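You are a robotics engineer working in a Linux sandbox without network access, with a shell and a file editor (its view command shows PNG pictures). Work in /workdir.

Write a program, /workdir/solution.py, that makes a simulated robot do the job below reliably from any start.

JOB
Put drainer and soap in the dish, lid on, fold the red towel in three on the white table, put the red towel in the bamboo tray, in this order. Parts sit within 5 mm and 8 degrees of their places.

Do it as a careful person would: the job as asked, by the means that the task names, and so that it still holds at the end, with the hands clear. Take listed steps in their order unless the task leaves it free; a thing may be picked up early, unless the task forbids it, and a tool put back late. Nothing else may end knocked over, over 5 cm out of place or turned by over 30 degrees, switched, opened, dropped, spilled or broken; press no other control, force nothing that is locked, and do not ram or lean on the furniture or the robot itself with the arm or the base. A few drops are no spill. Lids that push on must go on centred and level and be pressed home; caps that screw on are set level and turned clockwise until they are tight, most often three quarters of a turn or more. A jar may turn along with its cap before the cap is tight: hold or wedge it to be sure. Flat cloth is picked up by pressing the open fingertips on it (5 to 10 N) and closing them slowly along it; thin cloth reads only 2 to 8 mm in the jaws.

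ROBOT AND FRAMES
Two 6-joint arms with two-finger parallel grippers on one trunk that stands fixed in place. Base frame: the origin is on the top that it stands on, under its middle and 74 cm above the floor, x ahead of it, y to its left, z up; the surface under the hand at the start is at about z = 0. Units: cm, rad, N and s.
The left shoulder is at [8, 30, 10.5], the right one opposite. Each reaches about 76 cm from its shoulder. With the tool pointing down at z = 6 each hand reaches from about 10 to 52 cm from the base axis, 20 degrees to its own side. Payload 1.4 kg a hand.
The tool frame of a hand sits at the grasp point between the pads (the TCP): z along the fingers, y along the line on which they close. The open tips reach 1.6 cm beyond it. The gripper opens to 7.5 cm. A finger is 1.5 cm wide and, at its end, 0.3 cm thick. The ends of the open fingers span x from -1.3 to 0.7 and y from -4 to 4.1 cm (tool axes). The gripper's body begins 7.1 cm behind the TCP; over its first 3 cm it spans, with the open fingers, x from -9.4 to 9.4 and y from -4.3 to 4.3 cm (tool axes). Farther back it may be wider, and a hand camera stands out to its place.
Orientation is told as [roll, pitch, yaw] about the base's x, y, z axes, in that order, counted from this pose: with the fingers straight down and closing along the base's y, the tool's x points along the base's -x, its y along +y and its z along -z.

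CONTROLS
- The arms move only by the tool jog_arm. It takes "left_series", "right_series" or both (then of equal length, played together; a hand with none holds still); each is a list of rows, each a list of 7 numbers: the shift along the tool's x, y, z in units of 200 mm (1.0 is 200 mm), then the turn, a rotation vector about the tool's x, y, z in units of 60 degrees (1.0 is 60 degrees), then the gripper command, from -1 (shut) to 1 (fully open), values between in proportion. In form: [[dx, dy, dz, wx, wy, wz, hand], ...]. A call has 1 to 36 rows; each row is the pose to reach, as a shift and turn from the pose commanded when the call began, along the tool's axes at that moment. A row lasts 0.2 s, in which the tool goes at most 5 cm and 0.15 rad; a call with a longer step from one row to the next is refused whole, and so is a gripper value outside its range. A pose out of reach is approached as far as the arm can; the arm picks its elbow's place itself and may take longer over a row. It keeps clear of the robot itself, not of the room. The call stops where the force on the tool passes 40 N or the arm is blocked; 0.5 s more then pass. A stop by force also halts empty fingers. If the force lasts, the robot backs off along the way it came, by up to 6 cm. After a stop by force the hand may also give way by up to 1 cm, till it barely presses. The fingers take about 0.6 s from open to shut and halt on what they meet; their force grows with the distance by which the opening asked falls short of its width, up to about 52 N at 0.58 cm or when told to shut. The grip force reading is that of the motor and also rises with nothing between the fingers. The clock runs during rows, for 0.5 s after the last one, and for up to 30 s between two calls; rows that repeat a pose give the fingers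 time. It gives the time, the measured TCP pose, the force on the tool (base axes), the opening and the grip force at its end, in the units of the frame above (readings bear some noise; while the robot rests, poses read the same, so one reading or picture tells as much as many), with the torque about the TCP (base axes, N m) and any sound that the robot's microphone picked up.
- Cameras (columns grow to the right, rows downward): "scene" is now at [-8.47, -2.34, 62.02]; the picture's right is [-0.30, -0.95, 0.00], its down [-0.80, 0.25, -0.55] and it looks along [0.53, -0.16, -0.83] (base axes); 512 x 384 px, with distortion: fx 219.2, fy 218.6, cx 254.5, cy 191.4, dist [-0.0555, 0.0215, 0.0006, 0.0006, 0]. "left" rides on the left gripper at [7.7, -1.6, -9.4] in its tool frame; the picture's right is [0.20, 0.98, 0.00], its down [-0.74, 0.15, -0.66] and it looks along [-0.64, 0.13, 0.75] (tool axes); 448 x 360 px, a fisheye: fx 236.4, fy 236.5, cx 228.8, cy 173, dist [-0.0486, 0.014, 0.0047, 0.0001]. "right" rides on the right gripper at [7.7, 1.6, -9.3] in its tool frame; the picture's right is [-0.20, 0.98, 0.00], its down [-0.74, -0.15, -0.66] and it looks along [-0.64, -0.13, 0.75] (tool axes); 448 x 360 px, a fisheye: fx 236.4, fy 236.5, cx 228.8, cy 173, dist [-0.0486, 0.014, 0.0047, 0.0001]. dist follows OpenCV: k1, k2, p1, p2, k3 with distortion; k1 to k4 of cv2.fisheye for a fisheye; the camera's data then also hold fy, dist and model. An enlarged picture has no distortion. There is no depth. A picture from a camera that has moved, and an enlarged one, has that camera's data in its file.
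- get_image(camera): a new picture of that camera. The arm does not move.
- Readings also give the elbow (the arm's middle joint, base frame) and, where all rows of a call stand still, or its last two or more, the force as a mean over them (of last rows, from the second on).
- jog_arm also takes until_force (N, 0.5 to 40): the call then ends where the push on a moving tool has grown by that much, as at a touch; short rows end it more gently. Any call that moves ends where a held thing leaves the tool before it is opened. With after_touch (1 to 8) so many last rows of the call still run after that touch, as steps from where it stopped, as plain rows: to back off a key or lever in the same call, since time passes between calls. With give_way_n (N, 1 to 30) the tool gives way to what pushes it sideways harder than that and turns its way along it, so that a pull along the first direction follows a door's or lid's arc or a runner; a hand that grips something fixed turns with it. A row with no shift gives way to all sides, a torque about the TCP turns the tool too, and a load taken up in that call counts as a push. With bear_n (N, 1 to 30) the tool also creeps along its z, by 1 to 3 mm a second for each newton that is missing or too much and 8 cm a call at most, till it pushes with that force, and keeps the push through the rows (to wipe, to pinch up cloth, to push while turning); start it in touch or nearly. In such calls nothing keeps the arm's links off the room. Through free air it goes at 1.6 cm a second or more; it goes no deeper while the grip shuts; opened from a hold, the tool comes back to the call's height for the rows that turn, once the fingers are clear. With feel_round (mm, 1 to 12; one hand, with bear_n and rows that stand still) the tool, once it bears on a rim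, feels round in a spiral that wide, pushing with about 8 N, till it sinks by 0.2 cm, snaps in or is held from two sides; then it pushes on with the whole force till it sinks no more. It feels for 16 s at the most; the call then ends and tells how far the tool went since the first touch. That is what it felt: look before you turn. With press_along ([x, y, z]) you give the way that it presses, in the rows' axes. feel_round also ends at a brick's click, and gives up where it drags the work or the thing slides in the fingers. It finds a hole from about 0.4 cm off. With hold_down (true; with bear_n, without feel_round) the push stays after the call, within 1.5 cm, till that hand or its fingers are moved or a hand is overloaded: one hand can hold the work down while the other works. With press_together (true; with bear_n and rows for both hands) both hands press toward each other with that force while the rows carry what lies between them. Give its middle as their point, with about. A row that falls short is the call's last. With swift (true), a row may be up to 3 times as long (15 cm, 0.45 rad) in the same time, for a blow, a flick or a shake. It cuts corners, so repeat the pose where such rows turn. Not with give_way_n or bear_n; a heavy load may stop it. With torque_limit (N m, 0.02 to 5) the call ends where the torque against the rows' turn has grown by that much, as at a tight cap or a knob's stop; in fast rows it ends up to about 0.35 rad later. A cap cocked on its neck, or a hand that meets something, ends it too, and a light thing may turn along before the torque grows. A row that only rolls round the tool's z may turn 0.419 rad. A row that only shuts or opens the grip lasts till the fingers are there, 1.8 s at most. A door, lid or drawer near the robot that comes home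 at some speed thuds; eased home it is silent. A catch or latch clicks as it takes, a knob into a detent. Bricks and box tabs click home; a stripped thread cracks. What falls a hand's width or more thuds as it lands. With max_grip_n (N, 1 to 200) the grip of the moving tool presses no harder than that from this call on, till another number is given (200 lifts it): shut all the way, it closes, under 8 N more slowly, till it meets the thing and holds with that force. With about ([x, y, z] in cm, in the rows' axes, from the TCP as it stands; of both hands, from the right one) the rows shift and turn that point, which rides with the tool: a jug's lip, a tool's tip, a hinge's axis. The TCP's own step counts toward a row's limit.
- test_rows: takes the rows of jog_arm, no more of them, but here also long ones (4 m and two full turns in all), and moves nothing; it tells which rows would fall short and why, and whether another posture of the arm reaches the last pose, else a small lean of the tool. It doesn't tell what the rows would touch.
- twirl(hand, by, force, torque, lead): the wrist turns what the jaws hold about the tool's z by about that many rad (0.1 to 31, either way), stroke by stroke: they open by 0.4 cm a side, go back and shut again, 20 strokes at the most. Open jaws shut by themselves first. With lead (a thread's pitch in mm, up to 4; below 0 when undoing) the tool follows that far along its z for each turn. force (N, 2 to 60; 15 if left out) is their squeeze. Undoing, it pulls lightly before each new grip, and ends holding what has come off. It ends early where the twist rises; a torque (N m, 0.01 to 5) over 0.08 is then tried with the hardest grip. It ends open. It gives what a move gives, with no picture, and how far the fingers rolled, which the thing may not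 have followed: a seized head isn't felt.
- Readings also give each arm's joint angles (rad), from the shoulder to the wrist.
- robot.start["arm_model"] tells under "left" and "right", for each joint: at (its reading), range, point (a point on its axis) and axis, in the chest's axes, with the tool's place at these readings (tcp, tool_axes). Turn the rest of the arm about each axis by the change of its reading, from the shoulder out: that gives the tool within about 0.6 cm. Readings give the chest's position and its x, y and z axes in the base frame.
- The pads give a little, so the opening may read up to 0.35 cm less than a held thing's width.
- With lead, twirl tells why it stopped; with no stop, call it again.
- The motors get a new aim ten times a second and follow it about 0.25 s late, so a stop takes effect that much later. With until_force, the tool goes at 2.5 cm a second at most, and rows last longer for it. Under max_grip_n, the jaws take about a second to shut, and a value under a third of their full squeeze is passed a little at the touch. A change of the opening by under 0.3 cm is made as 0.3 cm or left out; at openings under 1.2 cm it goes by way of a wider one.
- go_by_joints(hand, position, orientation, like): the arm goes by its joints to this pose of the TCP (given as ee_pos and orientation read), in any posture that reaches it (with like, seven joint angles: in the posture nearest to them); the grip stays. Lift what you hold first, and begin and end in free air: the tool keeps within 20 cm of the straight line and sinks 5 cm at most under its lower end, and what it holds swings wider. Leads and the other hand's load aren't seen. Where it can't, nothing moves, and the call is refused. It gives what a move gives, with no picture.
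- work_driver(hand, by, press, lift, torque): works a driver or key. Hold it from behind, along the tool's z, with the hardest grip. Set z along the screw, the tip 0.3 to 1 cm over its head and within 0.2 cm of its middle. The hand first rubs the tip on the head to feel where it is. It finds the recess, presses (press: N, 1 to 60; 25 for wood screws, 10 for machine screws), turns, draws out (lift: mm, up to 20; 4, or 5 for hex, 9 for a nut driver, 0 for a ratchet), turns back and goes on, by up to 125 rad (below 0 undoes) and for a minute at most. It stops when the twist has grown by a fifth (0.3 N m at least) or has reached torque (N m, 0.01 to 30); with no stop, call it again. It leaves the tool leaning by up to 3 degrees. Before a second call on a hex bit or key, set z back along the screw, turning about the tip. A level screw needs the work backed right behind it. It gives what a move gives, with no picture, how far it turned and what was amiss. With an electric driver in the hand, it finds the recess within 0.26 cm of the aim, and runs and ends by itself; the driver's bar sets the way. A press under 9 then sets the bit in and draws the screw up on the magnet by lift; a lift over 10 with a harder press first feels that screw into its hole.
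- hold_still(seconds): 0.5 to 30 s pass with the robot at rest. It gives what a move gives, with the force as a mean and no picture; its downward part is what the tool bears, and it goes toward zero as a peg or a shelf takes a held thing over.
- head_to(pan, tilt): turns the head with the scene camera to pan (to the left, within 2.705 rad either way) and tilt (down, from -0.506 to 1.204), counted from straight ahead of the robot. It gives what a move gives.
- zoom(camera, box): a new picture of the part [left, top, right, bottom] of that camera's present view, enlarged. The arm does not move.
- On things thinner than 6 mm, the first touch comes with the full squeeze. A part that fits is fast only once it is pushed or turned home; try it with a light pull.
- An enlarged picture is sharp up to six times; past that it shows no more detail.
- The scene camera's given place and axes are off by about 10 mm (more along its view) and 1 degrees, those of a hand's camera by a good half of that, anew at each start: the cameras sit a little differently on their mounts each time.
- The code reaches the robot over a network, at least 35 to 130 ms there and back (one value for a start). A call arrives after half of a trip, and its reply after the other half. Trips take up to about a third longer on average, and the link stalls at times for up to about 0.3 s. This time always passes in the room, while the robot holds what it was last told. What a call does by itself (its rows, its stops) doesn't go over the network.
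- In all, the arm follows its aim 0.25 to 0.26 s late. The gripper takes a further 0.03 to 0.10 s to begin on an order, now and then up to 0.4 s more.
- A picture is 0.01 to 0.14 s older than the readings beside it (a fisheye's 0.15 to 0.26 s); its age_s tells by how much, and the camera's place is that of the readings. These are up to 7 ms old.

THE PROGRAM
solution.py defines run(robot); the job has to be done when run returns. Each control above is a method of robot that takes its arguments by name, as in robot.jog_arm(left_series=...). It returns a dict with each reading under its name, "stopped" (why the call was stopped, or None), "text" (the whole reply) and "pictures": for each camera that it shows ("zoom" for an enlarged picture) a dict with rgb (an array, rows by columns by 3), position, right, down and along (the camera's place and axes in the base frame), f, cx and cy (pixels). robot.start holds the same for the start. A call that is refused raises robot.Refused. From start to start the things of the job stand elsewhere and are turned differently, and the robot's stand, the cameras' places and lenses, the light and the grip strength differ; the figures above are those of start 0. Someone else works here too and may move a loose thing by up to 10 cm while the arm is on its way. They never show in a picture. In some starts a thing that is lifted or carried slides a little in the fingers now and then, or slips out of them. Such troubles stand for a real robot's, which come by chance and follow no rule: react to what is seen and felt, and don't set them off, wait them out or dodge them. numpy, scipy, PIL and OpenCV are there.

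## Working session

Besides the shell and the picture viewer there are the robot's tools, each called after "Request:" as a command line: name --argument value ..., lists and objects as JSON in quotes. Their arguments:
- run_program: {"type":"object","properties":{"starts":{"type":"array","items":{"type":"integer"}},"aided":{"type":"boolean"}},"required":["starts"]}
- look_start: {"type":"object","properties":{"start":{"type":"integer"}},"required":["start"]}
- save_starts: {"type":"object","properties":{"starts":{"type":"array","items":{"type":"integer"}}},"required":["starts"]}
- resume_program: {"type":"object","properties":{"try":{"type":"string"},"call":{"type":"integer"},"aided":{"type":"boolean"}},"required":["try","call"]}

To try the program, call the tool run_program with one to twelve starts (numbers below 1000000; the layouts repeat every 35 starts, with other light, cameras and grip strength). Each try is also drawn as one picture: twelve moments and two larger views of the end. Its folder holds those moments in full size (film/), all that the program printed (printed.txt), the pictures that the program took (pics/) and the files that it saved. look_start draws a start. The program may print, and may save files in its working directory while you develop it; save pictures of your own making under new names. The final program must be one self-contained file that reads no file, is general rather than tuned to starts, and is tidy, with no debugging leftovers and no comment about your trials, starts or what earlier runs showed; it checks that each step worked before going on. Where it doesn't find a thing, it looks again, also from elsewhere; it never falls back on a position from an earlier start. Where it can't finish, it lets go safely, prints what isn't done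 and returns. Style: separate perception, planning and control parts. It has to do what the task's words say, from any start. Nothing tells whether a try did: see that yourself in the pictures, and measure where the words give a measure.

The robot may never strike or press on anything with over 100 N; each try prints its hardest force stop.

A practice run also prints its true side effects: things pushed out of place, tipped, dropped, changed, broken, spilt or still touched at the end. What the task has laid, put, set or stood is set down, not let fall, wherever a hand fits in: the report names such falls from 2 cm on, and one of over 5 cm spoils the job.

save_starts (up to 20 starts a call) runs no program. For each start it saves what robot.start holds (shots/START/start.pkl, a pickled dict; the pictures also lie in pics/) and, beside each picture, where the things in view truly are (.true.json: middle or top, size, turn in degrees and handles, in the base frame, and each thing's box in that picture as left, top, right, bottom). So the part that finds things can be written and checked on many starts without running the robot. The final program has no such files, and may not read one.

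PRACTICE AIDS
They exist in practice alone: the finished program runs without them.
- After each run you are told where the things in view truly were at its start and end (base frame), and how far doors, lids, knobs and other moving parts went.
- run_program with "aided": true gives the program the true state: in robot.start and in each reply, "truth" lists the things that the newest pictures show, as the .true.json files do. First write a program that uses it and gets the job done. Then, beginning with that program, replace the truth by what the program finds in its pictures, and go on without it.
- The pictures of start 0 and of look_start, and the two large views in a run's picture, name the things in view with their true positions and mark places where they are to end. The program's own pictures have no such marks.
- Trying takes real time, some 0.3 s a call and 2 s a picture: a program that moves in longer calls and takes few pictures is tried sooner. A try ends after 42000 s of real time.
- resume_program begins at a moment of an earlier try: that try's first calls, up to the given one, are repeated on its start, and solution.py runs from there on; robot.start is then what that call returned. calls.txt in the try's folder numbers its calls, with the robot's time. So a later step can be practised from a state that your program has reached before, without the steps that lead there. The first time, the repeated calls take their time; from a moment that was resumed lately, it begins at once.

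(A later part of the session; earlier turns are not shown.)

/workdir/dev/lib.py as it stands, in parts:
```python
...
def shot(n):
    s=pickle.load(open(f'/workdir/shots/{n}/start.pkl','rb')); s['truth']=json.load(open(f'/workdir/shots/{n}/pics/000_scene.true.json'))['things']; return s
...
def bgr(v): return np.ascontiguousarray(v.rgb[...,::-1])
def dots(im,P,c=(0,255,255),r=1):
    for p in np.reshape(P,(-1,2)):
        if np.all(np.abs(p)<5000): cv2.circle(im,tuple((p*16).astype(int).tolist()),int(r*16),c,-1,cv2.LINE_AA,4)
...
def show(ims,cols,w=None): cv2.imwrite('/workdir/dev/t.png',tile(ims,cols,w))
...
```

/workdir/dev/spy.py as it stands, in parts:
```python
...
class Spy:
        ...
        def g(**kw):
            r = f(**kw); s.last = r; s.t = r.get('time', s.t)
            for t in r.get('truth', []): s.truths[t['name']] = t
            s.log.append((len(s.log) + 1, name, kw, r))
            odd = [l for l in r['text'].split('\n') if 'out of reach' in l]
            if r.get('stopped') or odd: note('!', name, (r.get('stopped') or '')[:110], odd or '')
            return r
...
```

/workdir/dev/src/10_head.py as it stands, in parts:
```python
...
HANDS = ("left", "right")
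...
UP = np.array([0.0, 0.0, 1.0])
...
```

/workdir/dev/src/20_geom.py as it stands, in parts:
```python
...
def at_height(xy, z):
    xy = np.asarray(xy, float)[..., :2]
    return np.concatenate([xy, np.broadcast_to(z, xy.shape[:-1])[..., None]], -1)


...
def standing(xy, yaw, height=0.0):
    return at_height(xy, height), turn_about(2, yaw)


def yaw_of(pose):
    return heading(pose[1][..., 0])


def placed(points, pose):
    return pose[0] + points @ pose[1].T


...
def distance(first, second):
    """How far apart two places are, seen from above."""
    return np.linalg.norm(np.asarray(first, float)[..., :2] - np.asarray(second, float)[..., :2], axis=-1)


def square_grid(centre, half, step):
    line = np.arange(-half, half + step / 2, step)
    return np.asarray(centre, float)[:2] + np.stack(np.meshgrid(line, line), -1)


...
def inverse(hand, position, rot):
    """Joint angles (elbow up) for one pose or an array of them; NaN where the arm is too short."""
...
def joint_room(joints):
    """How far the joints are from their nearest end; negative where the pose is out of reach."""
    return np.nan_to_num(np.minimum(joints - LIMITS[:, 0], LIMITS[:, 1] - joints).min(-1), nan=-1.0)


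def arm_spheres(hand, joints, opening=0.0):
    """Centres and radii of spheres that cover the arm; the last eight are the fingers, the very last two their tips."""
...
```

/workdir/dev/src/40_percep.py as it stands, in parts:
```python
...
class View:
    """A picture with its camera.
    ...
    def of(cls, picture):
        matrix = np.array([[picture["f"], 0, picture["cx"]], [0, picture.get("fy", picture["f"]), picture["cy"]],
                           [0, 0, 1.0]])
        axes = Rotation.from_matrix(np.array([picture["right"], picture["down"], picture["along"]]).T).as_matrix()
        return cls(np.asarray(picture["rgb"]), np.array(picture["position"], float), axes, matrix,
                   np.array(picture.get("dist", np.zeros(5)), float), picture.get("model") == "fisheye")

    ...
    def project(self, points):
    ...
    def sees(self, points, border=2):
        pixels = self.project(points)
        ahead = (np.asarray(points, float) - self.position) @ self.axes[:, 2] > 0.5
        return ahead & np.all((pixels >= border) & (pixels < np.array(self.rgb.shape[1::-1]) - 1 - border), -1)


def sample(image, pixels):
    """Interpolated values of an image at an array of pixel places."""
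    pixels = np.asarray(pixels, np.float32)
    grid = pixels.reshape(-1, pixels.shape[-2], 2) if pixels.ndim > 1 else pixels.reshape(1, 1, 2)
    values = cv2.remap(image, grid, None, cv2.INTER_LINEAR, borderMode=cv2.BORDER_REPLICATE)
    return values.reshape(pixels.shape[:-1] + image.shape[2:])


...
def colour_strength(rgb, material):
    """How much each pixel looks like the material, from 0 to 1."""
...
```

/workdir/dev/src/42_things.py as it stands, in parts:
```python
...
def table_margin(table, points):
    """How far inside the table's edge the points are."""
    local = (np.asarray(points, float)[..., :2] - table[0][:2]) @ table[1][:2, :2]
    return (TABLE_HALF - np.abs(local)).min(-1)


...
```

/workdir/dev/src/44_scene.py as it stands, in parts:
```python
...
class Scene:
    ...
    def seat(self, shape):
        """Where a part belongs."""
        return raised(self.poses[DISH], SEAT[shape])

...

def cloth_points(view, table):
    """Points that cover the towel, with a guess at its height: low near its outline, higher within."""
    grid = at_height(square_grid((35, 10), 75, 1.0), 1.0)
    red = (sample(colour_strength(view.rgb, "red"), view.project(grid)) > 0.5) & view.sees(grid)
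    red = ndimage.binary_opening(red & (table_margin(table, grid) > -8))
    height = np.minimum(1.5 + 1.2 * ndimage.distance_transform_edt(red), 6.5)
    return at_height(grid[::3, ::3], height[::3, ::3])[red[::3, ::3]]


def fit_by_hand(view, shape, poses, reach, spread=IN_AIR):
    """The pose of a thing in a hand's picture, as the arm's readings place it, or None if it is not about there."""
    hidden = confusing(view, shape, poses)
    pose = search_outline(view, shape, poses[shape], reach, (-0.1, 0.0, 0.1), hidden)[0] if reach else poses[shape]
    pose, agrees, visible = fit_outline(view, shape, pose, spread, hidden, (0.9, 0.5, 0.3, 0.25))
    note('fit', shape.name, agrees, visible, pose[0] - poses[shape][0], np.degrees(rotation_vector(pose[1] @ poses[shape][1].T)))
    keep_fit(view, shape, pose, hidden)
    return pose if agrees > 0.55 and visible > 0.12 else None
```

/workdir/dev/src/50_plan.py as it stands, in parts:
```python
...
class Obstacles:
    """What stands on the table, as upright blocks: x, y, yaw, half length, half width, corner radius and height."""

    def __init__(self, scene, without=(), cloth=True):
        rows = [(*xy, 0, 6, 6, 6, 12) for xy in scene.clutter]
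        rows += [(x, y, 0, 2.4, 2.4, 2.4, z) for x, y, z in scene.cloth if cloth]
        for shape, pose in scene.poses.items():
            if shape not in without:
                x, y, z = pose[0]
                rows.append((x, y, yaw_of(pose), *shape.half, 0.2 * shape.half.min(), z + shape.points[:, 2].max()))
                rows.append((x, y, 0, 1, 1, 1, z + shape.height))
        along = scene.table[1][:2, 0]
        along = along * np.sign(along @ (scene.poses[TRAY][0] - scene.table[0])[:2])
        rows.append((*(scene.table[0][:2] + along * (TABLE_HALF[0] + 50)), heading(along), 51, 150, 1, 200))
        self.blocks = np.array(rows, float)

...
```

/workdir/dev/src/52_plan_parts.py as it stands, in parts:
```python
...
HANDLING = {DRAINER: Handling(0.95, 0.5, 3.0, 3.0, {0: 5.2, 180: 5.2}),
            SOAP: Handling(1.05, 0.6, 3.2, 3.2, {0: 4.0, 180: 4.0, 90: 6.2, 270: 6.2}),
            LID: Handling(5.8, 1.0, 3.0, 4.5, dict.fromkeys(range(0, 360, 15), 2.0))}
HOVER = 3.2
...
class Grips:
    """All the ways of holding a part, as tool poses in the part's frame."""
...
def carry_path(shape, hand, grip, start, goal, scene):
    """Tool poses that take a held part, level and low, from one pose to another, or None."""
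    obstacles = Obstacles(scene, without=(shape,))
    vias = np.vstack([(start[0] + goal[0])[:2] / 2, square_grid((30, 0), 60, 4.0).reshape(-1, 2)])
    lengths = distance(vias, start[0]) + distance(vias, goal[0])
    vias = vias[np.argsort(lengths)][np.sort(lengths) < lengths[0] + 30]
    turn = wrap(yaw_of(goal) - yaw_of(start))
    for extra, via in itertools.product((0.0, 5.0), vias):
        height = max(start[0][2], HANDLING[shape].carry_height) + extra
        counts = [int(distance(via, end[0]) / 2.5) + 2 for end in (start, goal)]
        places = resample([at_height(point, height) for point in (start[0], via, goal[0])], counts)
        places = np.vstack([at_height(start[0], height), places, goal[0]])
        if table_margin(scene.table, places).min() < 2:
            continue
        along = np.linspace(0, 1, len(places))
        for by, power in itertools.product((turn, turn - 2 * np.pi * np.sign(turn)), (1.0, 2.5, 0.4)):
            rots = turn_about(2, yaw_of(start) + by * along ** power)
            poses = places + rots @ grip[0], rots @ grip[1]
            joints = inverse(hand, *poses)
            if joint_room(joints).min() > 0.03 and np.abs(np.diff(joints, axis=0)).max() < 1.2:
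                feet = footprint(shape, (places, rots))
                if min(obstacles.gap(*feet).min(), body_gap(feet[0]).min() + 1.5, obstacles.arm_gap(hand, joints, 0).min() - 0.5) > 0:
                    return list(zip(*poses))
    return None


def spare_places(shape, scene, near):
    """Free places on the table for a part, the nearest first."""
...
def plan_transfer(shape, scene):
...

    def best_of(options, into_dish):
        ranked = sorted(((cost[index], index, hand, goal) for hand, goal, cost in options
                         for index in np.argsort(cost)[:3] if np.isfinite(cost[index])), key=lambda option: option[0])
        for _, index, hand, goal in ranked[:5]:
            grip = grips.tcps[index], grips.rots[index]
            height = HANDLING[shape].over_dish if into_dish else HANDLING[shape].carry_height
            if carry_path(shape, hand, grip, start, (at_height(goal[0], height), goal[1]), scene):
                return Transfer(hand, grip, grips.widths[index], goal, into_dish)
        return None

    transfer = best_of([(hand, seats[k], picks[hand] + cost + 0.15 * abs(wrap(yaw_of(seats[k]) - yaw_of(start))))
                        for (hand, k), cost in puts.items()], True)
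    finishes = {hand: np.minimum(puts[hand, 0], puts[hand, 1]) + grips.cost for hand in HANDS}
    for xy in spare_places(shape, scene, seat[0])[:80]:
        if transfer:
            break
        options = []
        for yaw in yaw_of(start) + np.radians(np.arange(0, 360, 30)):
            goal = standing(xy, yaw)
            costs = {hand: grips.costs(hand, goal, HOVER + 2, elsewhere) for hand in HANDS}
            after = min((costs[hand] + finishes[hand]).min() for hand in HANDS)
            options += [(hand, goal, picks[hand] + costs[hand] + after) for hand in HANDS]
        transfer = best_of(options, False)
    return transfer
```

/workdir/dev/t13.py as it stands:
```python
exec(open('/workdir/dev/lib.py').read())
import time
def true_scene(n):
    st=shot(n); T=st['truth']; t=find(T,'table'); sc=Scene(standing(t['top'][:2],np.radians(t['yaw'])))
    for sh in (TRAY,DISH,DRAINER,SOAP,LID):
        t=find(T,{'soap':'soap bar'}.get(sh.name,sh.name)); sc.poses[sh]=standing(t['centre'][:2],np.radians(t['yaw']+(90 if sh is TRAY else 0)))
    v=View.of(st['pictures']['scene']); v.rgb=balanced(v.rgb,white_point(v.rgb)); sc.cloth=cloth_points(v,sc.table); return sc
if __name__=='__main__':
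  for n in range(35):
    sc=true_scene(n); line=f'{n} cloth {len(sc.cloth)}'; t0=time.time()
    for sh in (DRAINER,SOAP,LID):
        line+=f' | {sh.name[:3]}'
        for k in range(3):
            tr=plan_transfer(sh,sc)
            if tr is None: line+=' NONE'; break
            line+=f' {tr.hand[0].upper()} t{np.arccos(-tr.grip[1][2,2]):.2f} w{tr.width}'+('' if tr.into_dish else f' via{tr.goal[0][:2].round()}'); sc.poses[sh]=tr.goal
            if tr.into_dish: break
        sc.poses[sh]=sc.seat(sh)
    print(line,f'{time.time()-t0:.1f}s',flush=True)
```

```bash
cd /workdir && python3 - <<'E'
p='/workdir/dev/src/44_scene.py'; s=open(p).read()
a=s.index('def cloth_points'); b=s.index('def fit_by_hand')
s=s[:a]+'''def cloth_points(view, table):
    """Points that cover the towel, with a guess at its height: low near its outline, higher within."""
    grid, strength = square_grid((35, 10), 75, 1.0), colour_strength(view.rgb, "red")
    levels = np.array([sample(strength, view.project(at_height(grid, z))) > 0.5 for z in np.arange(0.3, 6, 1.0)])
    red = ndimage.binary_opening(levels[0] & view.sees(at_height(grid, 0)) & (table_margin(table, grid) > -8))
    height = np.minimum(1.2 * ndimage.distance_transform_edt(red), np.cumprod(levels, 0).sum(0))
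    return at_height(grid, height)[::2, ::2][red[::2, ::2]]


'''+s[b:]
open(p,'w').write(s)
p='/workdir/dev/src/50_plan.py'; s=open(p).read()
s=s.replace("def __init__(self, scene, without=(), cloth=True):","def __init__(self, scene, without=()):").replace("[(x, y, 0, 2.4, 2.4, 2.4, z) for x, y, z in scene.cloth if cloth]","[(x, y, 0, 1.3, 1.3, 1.3, z) for x, y, z in scene.cloth]")
open(p,'w').write(s)
p='/workdir/dev/src/52_plan_parts.py'; s=open(p).read()
s=s.replace('''        places = np.vstack([at_height(start[0], height), places, goal[0]])
''','''        places = np.vstack([at_height(start[0], height), places, goal[0]])
        for end in (start[0], goal[0]):
            places[:-1, 2] = np.maximum(places[:-1, 2], end[2] - 0.3 * np.maximum(distance(places[:-1], end) - 11, 0))
''').replace("height = max(start[0][2], HANDLING[shape].carry_height) + extra","height = HANDLING[shape].carry_height + extra")
s=s.replace('''    def best_of(options, into_dish):
''','''    lifted = (at_height(start[0], HANDLING[shape].over_dish if distance(start[0], seat[0]) < 12 else 0.0), start[1])

    def best_of(options, into_dish):
''').replace("carry_path(shape, hand, grip, start, (at","carry_path(shape, hand, grip, lifted, (at")
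a=s.index("    finishes = {")
s=s[:a]+'''    if transfer:
        return transfer
    finishes = {hand: np.minimum(puts[hand, 0], puts[hand, 1]) + grips.cost for hand in HANDS}
    options = []
    for xy in spare_places(shape, scene, seat[0])[:90:2]:
        for yaw in yaw_of(start) + np.radians(np.arange(0, 360, 30)):
            goal = standing(xy, yaw)
            costs = {hand: grips.costs(hand, goal, HOVER + 2, elsewhere) for hand in HANDS}
            after = min((costs[hand] + finishes[hand]).min() for hand in HANDS) + 0.03 * distance(xy, start[0])
            options += [(hand, goal, picks[hand] + costs[hand] + after) for hand in HANDS]
    return best_of(options, False)
'''
open(p,'w').write(s)
E
python3 dev/t13.py | grep -E "NONE|via|t0.[3-6]|w6.2"
```

```text
3 cloth 104 | dra R t0.00 w5.2 | soa R t0.37 w4.0 | lid R t0.07 w2.0 0.2s
6 cloth 109 | dra R t0.00 w5.2 | soa L t0.52 w6.2 | lid R t0.00 w2.0 0.3s
8 cloth 115 | dra R t0.00 w5.2 | soa NONE | lid R t0.00 w2.0 5.3s
10 cloth 96 | dra R t0.45 w5.2 | soa L t0.30 w4.0 via[38. -8.] R t0.00 w4.0 | lid R t0.07 w2.0 3.8s
16 cloth 96 | dra R t0.30 w5.2 | soa R t0.15 w4.0 | lid R t0.22 w2.0 0.1s
19 cloth 90 | dra R t0.37 w5.2 | soa R t0.15 w4.0 | lid R t0.15 w2.0 0.2s
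25 cloth 98 | dra NONE | soa R t0.00 w4.0 | lid R t0.00 w2.0 2.7s
30 cloth 99 | dra R t0.30 w5.2 | soa R t0.00 w4.0 | lid R t0.00 w2.0 0.2s
33 cloth 90 | dra R t0.52 w5.2 | soa R t0.45 w4.0 | lid R t0.52 w2.0 0.1s
34 cloth 118 | dra R t0.00 w5.2 | soa R t0.37 w6.2 | lid R t0.00 w2.0 0.2s
```

```bash
cd /workdir && cat > dev/t10.py <<'E'
exec(open('/workdir/dev/t13.py').read().split("if __name__")[0])
ims=[]
for n,sh in ((8,SOAP),(25,DRAINER)):
    sc=true_scene(n); g=Grips(sh); p=sc.poses[sh]; ob=Obstacles(sc,(sh,)); print(n,p[0],np.degrees(yaw_of(p)))
    for h in HANDS:
        tc,R=placed(g.tcps,p),p[1]@g.rots; q=inverse(h,tc,R); q2=inverse(h,tc+HOVER*UP,R)
        for i in np.flatnonzero((joint_room(q)>0.0)):
            c,r=arm_spheres(h,q[i],min(g.widths[i]+2.6,7.5)); gaps=[ob.gap(c[k:k+1],r[k:k+1]) for k in range(len(r))]
            print(h,g.widths[i],'t %.2f'%np.arccos(-R[i][2,2]),'room %.2f %.2f'%(joint_room(q[i]),joint_room(q2[i])),'gap %.1f'%min(gaps),np.argmin(gaps))
    v=View.of(shot(n)['pictures']['scene']); im=bgr(v); c=v.project(p[0]); dots(im,v.project(at_height(sc.cloth,0)),r=0.6); ims.append(cv2.resize(cv2.getRectSubPix(im,(120,100),tuple(map(float,c))),None,fx=4,fy=4))
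show(ims,2,480)
E
python3 dev/t10.py
```

```text
8 [54.   3.2  0. ] 107.0
left 4.0 t 0.45 room 0.16 -0.17 gap -1.4 28
left 4.0 t 0.52 room 0.36 0.21 gap -1.4 28
left 4.0 t 0.60 room 0.51 0.39 gap -1.4 28
left 6.2 t 0.45 room 0.12 -1.00 gap -1.0 29
left 6.2 t 0.52 room 0.32 0.16 gap -1.1 23
left 6.2 t 0.60 room 0.48 0.35 gap -2.1 23
right 6.2 t 0.52 room 0.20 -0.04 gap -1.1 23
right 6.2 t 0.60 room 0.44 0.32 gap -2.1 23
25 [50.9 -3.3  0. ] -68.0
left 5.2 t 0.45 room 0.17 -0.11 gap -0.2 23
left 5.2 t 0.52 room 0.41 0.27 gap -1.1 23
left 5.2 t 0.60 room 0.58 0.47 gap -2.1 23
```

View /workdir/dev/t.png

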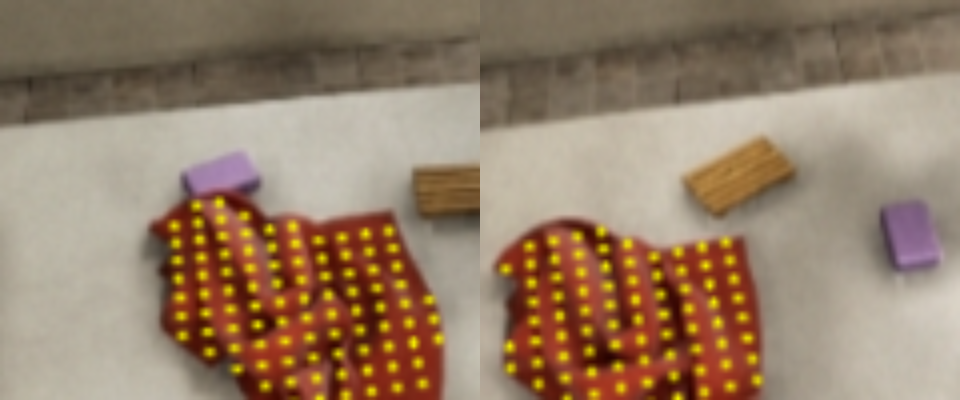

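```bash
cd /workdir && ls -la . dev dev/src dev/exp
```

```text
.:
total 84
drwxr-xr-x  8 agent agent  4096 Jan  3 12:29 .
drwxr-xr-x 22 root  root   4096 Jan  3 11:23 ..
drwxr-xr-x  2 agent agent  4096 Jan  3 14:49 __pycache__
drwxr-xr-x  4 agent agent  4096 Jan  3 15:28 dev
drwxr-xr-x  2 agent agent  4096 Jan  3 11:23 pics
drwxr-xr-x 84 agent agent  4096 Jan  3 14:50 runs
drwxr-xr-x 42 agent agent  4096 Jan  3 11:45 shots
-rw-r--r--  1 agent agent 47614 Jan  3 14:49 solution.py
drwxr-xr-x  3 agent agent  4096 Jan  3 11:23 start0

dev:
total 14544
drwxr-xr-x 4 agent agent    4096 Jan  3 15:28 .
drwxr-xr-x 8 agent agent    4096 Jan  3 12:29 ..
drwxr-xr-x 2 agent agent    4096 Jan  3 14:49 exp
-rw-r--r-- 1 agent agent    2651 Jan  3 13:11 fake.py
-rw-r--r-- 1 agent agent    7211 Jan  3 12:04 k0.py
-rw-r--r-- 1 agent agent    1317 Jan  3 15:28 lib.py
-rwxr-xr-x 1 agent agent     150 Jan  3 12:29 mk.sh
-rw-r--r-- 1 agent agent     372 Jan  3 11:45 sheet.py
-rw-r--r-- 1 agent agent 2958742 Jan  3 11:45 sheet0.png
-rw-r--r-- 1 agent agent 2936801 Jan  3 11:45 sheet1.png
-rw-r--r-- 1 agent agent 2932808 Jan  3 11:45 sheet2.png
-rw-r--r-- 1 agent agent 2973497 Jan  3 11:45 sheet3.png
-rw-r--r-- 1 agent agent    1915 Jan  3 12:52 spy.py
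drwxr-xr-x 2 agent agent    4096 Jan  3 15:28 src
-rw-r--r-- 1 agent agent  393765 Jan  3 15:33 t.png
-rw-r--r-- 1 agent agent     589 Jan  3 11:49 t1.py
-rw-r--r-- 1 agent agent     888 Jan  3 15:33 t10.py
-rw-r--r-- 1 agent agent    1620 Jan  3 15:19 t11.py
-rw-r--r-- 1 agent agent    1135 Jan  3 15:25 t12.py
-rw-r--r-- 1 agent agent    1081 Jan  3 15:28 t13.py
-rw-r--r-- 1 agent agent 2576538 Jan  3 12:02 t2.png
-rw-r--r-- 1 agent agent     655 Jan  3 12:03 t2.py
-rw-r--r-- 1 agent agent    3006 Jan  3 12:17 t3.py
-rw-r--r-- 1 agent agent    1279 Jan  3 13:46 t4.py
-rw-r--r-- 1 agent agent    1575 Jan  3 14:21 t5.py
-rw-r--r-- 1 agent agent    1127 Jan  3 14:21 t6.py
-rw-r--r-- 1 agent agent     654 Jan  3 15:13 t7.py
-rw-r--r-- 1 agent agent     885 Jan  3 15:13 t8.py
-rw-r--r-- 1 agent agent    1925 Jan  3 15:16 t9.py
-rw-r--r-- 1 agent agent     799 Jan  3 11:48 tile.py
-rwxr-xr-x 1 agent agent     155 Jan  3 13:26 var.sh

dev/exp:
total 80
drwxr-xr-x 2 agent agent 4096 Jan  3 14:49 .
drwxr-xr-x 4 agent agent 4096 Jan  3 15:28 ..
-rw-r--r-- 1 agent agent 7397 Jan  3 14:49 c2.py
-rw-r--r-- 1 agent agent 2388 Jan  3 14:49 c3.py
-rw-r--r-- 1 agent agent 3390 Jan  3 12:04 cl.py
-rw-r--r-- 1 agent agent 1119 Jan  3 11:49 e1.py
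-rw-r--r-- 1 agent agent 6095 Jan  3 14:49 e10.py
-rw-r--r-- 1 agent agent 2381 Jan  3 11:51 e2.py
-rw-r--r-- 1 agent agent  753 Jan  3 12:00 e3.py
-rw-r--r-- 1 agent agent  364 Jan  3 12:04 e4.py
-rw-r--r-- 1 agent agent 1228 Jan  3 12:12 e5.py
-rw-r--r-- 1 agent agent 1466 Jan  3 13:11 e6.py
-rw-r--r-- 1 agent agent  834 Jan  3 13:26 e7.py
-rw-r--r-- 1 agent agent 6857 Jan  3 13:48 e8.py
-rw-r--r-- 1 agent agent 4394 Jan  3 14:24 e9.py
-rw-r--r-- 1 agent agent 1761 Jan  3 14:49 oldplan.py

dev/src:
total 88
drwxr-xr-x 2 agent agent  4096 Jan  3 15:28 .
drwxr-xr-x 4 agent agent  4096 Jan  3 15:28 ..
-rw-r--r-- 1 agent agent   643 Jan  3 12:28 10_head.py
-rw-r--r-- 1 agent agent  8461 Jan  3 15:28 20_geom.py
-rw-r--r-- 1 agent agent  6130 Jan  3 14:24 30_control.py
-rw-r--r-- 1 agent agent 14186 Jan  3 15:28 40_percep.py
-rw-r--r-- 1 agent agent  9909 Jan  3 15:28 42_things.py
-rw-r--r-- 1 agent agent  5201 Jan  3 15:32 44_scene.py
-rw-r--r-- 1 agent agent  2156 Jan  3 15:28 45_towel.py
-rw-r--r-- 1 agent agent  6896 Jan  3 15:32 50_plan.py
-rw-r--r-- 1 agent agent  7731 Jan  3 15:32 52_plan_parts.py
```

```bash
cd /workdir && cat dev/src/10_head.py dev/src/20_geom.py dev/src/30_control.py
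```

```text
"""Assemble the soap dish, fold the towel in three and lay it in the tray.

Lengths are in cm and angles in rad, in the robot's base frame. A pose is a pair (position, rotation matrix).
The file has five parts: geometry, control, perception, planning and the job itself.
"""
import itertools
from dataclasses import dataclass, field, replace

import cv2
import numpy as np
from scipy import ndimage
from scipy.optimize import least_squares
from scipy.spatial.transform import Rotation

HANDS = ("left", "right")
SIDE = {"left": 1.0, "right": -1.0}
UP = np.array([0.0, 0.0, 1.0])


class Failed(Exception):
    """A step did not work out."""


# ======================================================================================================================
# Geometry and the model of the arms
# ======================================================================================================================

DOWN = np.diag([-1.0, 1.0, -1.0])
OPEN = 7.5
TIP = np.array([0.1, 0.0, 1.6])
SHOULDER_HEIGHT, SHOULDER_OUT = 10.48, 2.0
UPPER_ARM, FOREARM, WRIST, ELBOW_BEND = 26.4, 25.23, 7.4, 0.2403
WRIST_TO_TCP = np.array([4.41, 0.0, 16.63])
LIMITS = np.array([[-2.58, 3.02], [-1.536, 2.059], [0.5, 3.054], [-1.536, 1.536], [0.035, 3.107], [-2.059, 2.059]])
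DEAD_BAND = np.array([0.006, 0.013, 0.010, 0.011, 0.002, 0.006])
PARKED = np.array([0.0, -0.62, 1.42, 1.0, np.pi / 2, 0.0])
POLE_RADIUS = 2.2

# Spheres that cover an arm: link (0 base, 1 upper arm, 2 forearm, 3 wrist, 4 tool), place in its frame, radius.
ARM_SPHERES = np.array([
    [0, 0, 0, 2, 6], [0, 0, 0, 6, 5.9], [0, 1.9, 0, 9.1, 5.9], [0, 0, 7, 0, 3], [0, 1.3, -7.7, 1.1, 4.7],
    [1, 0, 0, 5.5, 4.8], [1, 0, 0, 14, 3.6], [1, 0, 0, 21, 4.4], [1, 0, 0, 26.4, 5],
    [2, -3, -1.5, 6, 4.3], [2, -2.1, 0.5, 12, 3], [2, -2, 0.5, 17, 2.8], [2, -1.8, 0.5, 22, 2.6],
    [3, -0.6, -1, -0.4, 3.5], [3, -0.6, -1, 5.6, 3], [3, -7.4, 0, 7.2, 3.1],
    [4, -4.4, 0, -14.3, 3.2], [4, -4.4, 0, -10, 3.2], [4, -8.4, 4, -8.5, 2], [4, -8.4, -4, -8.5, 2],
    [4, -0.8, 3.3, -8.3, 1.9], [4, -0.8, -3.3, -8.3, 1.9], [4, 3.5, -0.8, -10.5, 1.3], [4, 7.9, -1.7, -10.5, 2.2]])
LINK = ARM_SPHERES[:, 0].astype(int)
RADII = ARM_SPHERES[:, 4]
OWN_BODY = np.flatnonzero((LINK == 0) | ((LINK == 1) & (ARM_SPHERES[:, 3] < 18)))
OWN_HAND = np.flatnonzero(LINK >= 3)


def turn_about(axis, angle):
    """Rotation matrices about a base axis (0, 1, 2) for an angle or an array of them."""
    angle = np.asarray(angle, float)
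    first, second = (axis + 1) % 3, (axis + 2) % 3
    out = np.zeros(angle.shape + (3, 3))
    out[..., axis, axis] = 1.0
    out[..., first, first] = out[..., second, second] = np.cos(angle)
    out[..., second, first] = np.sin(angle)
    out[..., first, second] = -np.sin(angle)
    return out


def rotation_vector(rot):
    return Rotation.from_matrix(rot).as_rotvec()


def rotation_matrix(vector):
    return Rotation.from_rotvec(vector).as_matrix()


def unit(vector):
    return np.asarray(vector, float) / np.linalg.norm(vector, axis=-1, keepdims=True)


def heading(vector):
    return np.arctan2(vector[..., 1], vector[..., 0])


def direction(angle):
    return np.stack([np.cos(angle), np.sin(angle)], -1)


def normal(vector):
    """A plane vector turned left by a right angle."""
    return np.stack([-vector[..., 1], vector[..., 0]], -1)


def wrap(angle, period=2 * np.pi):
    return (angle + period / 2) % period - period / 2


def at_height(xy, z):
    xy = np.asarray(xy, float)[..., :2]
    return np.concatenate([xy, np.broadcast_to(z, xy.shape[:-1])[..., None]], -1)


def tool_axes(yaw, tilt=0.0, toward=None):
    """The fingers down and turned by yaw, then swung up by tilt so that they point to the heading `toward`."""
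    toward = yaw if toward is None else toward
    return turn_about(2, toward) @ turn_about(1, -np.asarray(tilt)) @ turn_about(2, np.asarray(yaw) - toward) @ DOWN


def standing(xy, yaw, height=0.0):
    return at_height(xy, height), turn_about(2, yaw)


def yaw_of(pose):
    return heading(pose[1][..., 0])


def placed(points, pose):
    return pose[0] + points @ pose[1].T


def compose(outer, inner):
    return placed(inner[0], outer), outer[1] @ inner[1]


def inverted(pose):
    return -pose[0] @ pose[1], pose[1].T


def raised(pose, by):
    return pose[0] + by * UP, pose[1]


def distance(first, second):
    """How far apart two places are, seen from above."""
    return np.linalg.norm(np.asarray(first, float)[..., :2] - np.asarray(second, float)[..., :2], axis=-1)


def square_grid(centre, half, step):
    line = np.arange(-half, half + step / 2, step)
    return np.asarray(centre, float)[:2] + np.stack(np.meshgrid(line, line), -1)


def blend(first, second, share):
    """The pose that lies this share of the way from the first to the second."""
    turn = rotation_vector(first[1].T @ second[1])
    return first[0] + (second[0] - first[0]) * share, first[1] @ rotation_matrix(turn * share)


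def tip_of(pose):
    """The point between the fingertips."""
    return pose[0] + pose[1] @ TIP


def tcp_for(tip, rot):
    return np.asarray(tip, float) - rot @ TIP


def arm_base(hand):
    return np.array([6.0, 30.0 * SIDE[hand], 0.0])


def bearing(hand, point):
    return heading(np.asarray(point, float)[..., :2] - arm_base(hand)[:2])


def link_frames(hand, joints):
    """Origins and axes of the five links, the tool last, for one set of joint angles or an array of them."""
    q = np.moveaxis(np.asarray(joints, float), -1, 0)
    base = turn_about(2, -SIDE[hand] * q[0])
    upper = base @ turn_about(1, q[1])
    fore = base @ turn_about(1, q[1] + q[2] - ELBOW_BEND)
    wrist = base @ turn_about(1, q[1] + q[2] + q[3])
    tool = wrist @ turn_about(0, -SIDE[hand] * (q[4] - np.pi / 2)) @ turn_about(2, -SIDE[hand] * q[5])
    shoulder = arm_base(hand) + SHOULDER_HEIGHT * UP + SHOULDER_OUT * base[..., 0]
    elbow = shoulder + UPPER_ARM * upper[..., 2]
    hinge = elbow + FOREARM * fore[..., 2]
    tcp = hinge + WRIST * wrist[..., 2] + tool @ WRIST_TO_TCP
    origins = np.stack([np.broadcast_to(arm_base(hand), tcp.shape), shoulder, elbow, hinge, tcp], -2)
    return origins, np.stack([base, upper, fore, wrist, tool], -3)


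def forward(hand, joints):
    origins, axes = link_frames(hand, joints)
    return origins[..., 4, :], axes[..., 4, :, :]


def inverse(hand, position, rot):
    """Joint angles (elbow up) for one pose or an array of them; NaN where the arm is too short."""
    wrist = position - rot @ WRIST_TO_TCP - arm_base(hand) - SHOULDER_HEIGHT * UP
    azimuth = heading(wrist)
    local = turn_about(2, -azimuth) @ rot
    pitch = np.arctan2(local[..., 0, 2], local[..., 2, 2]) % (2 * np.pi)
    sideways = -np.arcsin(np.clip(local[..., 1, 2], -1, 1))
    roll = np.arctan2(local[..., 1, 0], local[..., 1, 1])
    out = np.hypot(wrist[..., 0], wrist[..., 1]) - SHOULDER_OUT - WRIST * np.sin(pitch)
    up = wrist[..., 2] - WRIST * np.cos(pitch)
    cosine = (out ** 2 + up ** 2 - UPPER_ARM ** 2 - FOREARM ** 2) / (2 * UPPER_ARM * FOREARM)
    cosine = np.where(np.abs(cosine) <= 1, cosine, np.nan)
    elbow = np.arccos(cosine)
    shoulder = np.arctan2(out, up) - np.arctan2(FOREARM * np.sin(elbow), UPPER_ARM + FOREARM * cosine)
    return np.stack([-SIDE[hand] * azimuth, shoulder, elbow + ELBOW_BEND, pitch - shoulder - elbow - ELBOW_BEND,
                     np.pi / 2 - SIDE[hand] * sideways, -SIDE[hand] * roll], -1)


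def joint_room(joints):
    """How far the joints are from their nearest end; negative where the pose is out of reach."""
    return np.nan_to_num(np.minimum(joints - LIMITS[:, 0], LIMITS[:, 1] - joints).min(-1), nan=-1.0)


def arm_spheres(hand, joints, opening=0.0):
    """Centres and radii of spheres that cover the arm; the last eight are the fingers, the very last two their tips."""
    origins, axes = link_frames(hand, np.nan_to_num(joints))
    half = opening / 2
    fingers = np.array([[x, side * (half + y), z, radius] for x, y, z, radius in
                        ((-2.6, 1.0, -5.5, 1.7), (-1.5, 0.7, -3.0, 1.3), (-0.7, 0.4, -0.8, 1.0), (-0.3, 0.1, 0.9, 0.7))
                        for side in (-1, 1)])
    places = np.vstack([ARM_SPHERES[:, 1:4] * [1, SIDE[hand], 1], fingers[:, :3]])
    links = np.append(LINK, [4] * len(fingers))
    centres = origins[..., links, :] + np.einsum("...kab,kb->...ka", axes[..., links, :, :], places)
    return centres, np.append(RADII, fingers[:, 3])


def sphere_gap(first, second):
    apart = np.linalg.norm(first[0][..., :, None, :] - second[0][..., None, :, :], axis=-1)
    return (apart - first[1][:, None] - second[1]).min((-1, -2))


def own_gap(spheres):
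    """The least gap between an arm's hand and its own base, and between the arm and the camera pole."""
    centres, radii = spheres
    hand = np.append(OWN_HAND, np.arange(len(RADII), len(radii)))
    to_base = sphere_gap((centres[..., hand, :], radii[hand]), (centres[..., OWN_BODY, :], radii[OWN_BODY]))
    pole = np.where(centres[..., 2] - radii < 4, 5.0, POLE_RADIUS)
    return np.minimum(to_base, (np.hypot(centres[..., 0], centres[..., 1]) - radii - pole).min(-1))


# ======================================================================================================================
# Control
# ======================================================================================================================

class Arms:
    """Moves the arms along paths of poses and keeps track of the pose and opening that each one was last told."""

    ROWS, ROW_SHIFT, ROW_TURN = 36, 4.9, 0.147
    SWING = np.array([0.7, 1, 1, 1, 1, 0.7])

    def __init__(self, robot):
        self.robot = robot
        self.reading = robot.start
        self.aim = {hand: self.pose(hand) for hand in HANDS}
        self.opening = {hand: OPEN if self.width(hand) > 1 else 0.0 for hand in HANDS}

    def pose(self, hand):
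        turned = Rotation.from_euler("xyz", self.reading[f"{hand}_orientation"]).as_matrix()
        return np.array(self.reading[f"{hand}_ee_pos"], float), turned @ DOWN

    def joints(self, hand):
        return np.delete(self.reading[f"{hand}_joint angles"], 2)

    def width(self, hand):
        return self.reading[f"{hand}_width"]

    def call(self, control, **arguments):
        reply = getattr(self.robot, control)(**arguments)
        if "left_ee_pos" in reply:
            self.reading = reply
        return reply

    def steps(self, paths, shift, turn):
        """Cuts paths of equal length into rows that both hands can play together."""
        rows = {hand: [] for hand in paths}
        last = {hand: (*self.aim[hand], self.opening[hand]) for hand in paths}
        for points in zip(*paths.values()):
            goals = {hand: (np.asarray(p[0], float), p[1], p[2] if len(p) > 2 else last[hand][2])
                     for hand, p in zip(paths, points)}
            count = max(max(np.linalg.norm(goal[0] - last[hand][0]) / shift,
                            np.linalg.norm(rotation_vector(last[hand][1].T @ goal[1])) / turn, 1)
                        for hand, goal in goals.items())
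            count = int(np.ceil(count))
            for hand, goal in goals.items():
                rows[hand] += [(*blend(last[hand], goal, (k + 1) / count), goal[2]) for k in range(count)]
            last = goals
        return rows

    def eased(self, hand, rows):
        """The rows with a start and a stop that take one swing of the hanging towel, and so don't set it swinging."""
        rows = [(*self.aim[hand], rows[0][2])] + rows
        progress = np.cumsum(np.convolve(np.ones(len(rows) - 1), self.SWING / self.SWING.sum()))
        index = np.minimum(progress.astype(int), len(rows) - 2)
        return [(*blend(rows[k], rows[k + 1], share), rows[k + 1][2]) for k, share in zip(index, progress - index)]

    def follow(self, paths, shift=ROW_SHIFT, turn=ROW_TURN, ease=False, **options):
        """Plays paths of (position, rotation[, opening]); tells whether they were played to the end."""
        rows = self.steps(paths, shift, turn)
        if ease:
            rows = {hand: self.eased(hand, series) for hand, series in rows.items()}
        for first in range(0, len(next(iter(rows.values()))), self.ROWS):
            chunk = {hand: series[first:first + self.ROWS] for hand, series in rows.items()}
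            before = {hand: self.joints(hand) for hand in chunk}
            series = {f"{hand}_series": [self.encode(hand, *row) for row in chunk[hand]] for hand in chunk}
            reply = self.call("jog_arm", **series, **options)
            cut_short = bool(reply["stopped"]) or "out of reach" in reply["text"]
            for hand in chunk:
                if not cut_short:
                    self.aim[hand], self.opening[hand] = chunk[hand][-1][:2], chunk[hand][-1][2]
                elif "on the row's line" in (reply["stopped"] or ""):
                    self.rest_on_path(hand, [(*self.aim[hand], self.opening[hand])] + chunk[hand])
                else:
                    self.opening[hand] = chunk[hand][0][2]
                    self.resync(hand, before[hand])
            if cut_short:
                return False
        return True

    def encode(self, hand, position, rot, opening):
        start, axes = self.aim[hand]
        row = [*(axes.T @ (position - start) / 20), *(rotation_vector(axes.T @ rot) / (np.pi / 3)),
               np.clip(2 * opening / OPEN - 1, -1, 1)]
        return [float(value) for value in row]

    def rest_on_path(self, hand, rows):
        """After a touch the command lies on the path, as far along as the tool got."""
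        points = [(*blend(a, b, share), b[2]) for a, b in zip(rows, rows[1:]) for share in np.linspace(0, 1, 8)]
        nearest = min(points, key=lambda point: np.linalg.norm(point[0] - self.pose(hand)[0]))
        self.aim[hand], self.opening[hand] = nearest[:2], nearest[2]

    def resync(self, hand, earlier_joints):
        """Works out the command from the readings: a joint trails it by its friction, the way that it last moved."""
        joints = self.joints(hand)
        self.aim[hand] = forward(hand, joints + DEAD_BAND * np.clip((joints - earlier_joints) / 0.01, -1, 1))

    def go(self, goals, **options):
        return self.follow({hand: [goal] for hand, goal in goals.items()}, **options)

    def shift(self, hand, by, **options):
        return self.go({hand: (self.aim[hand][0] + by, self.aim[hand][1])}, **options)

    def set_jaws(self, hands, opening, **options):
        return self.go({hand: (*self.aim[hand], opening) for hand in hands}, **options)

    def overshoot(self, hand, pose):
        """The command that brings the readings to this pose in spite of the joints' friction."""
        joints = inverse(hand, np.asarray(pose[0], float), pose[1])
        if joint_room(joints) < 0:
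            raise Failed(f"the {hand} hand cannot reach its aim")
        return (*forward(hand, joints + DEAD_BAND * np.clip((joints - self.joints(hand)) / 0.004, -1, 1)), *pose[2:])

    def settle(self, goals, shift=2.0, **options):
        """A short, straight move that ends with the readings, rather than the command, at the goals."""
        return self.go({hand: self.overshoot(hand, goal) for hand, goal in goals.items()}, shift=shift, **options)
```

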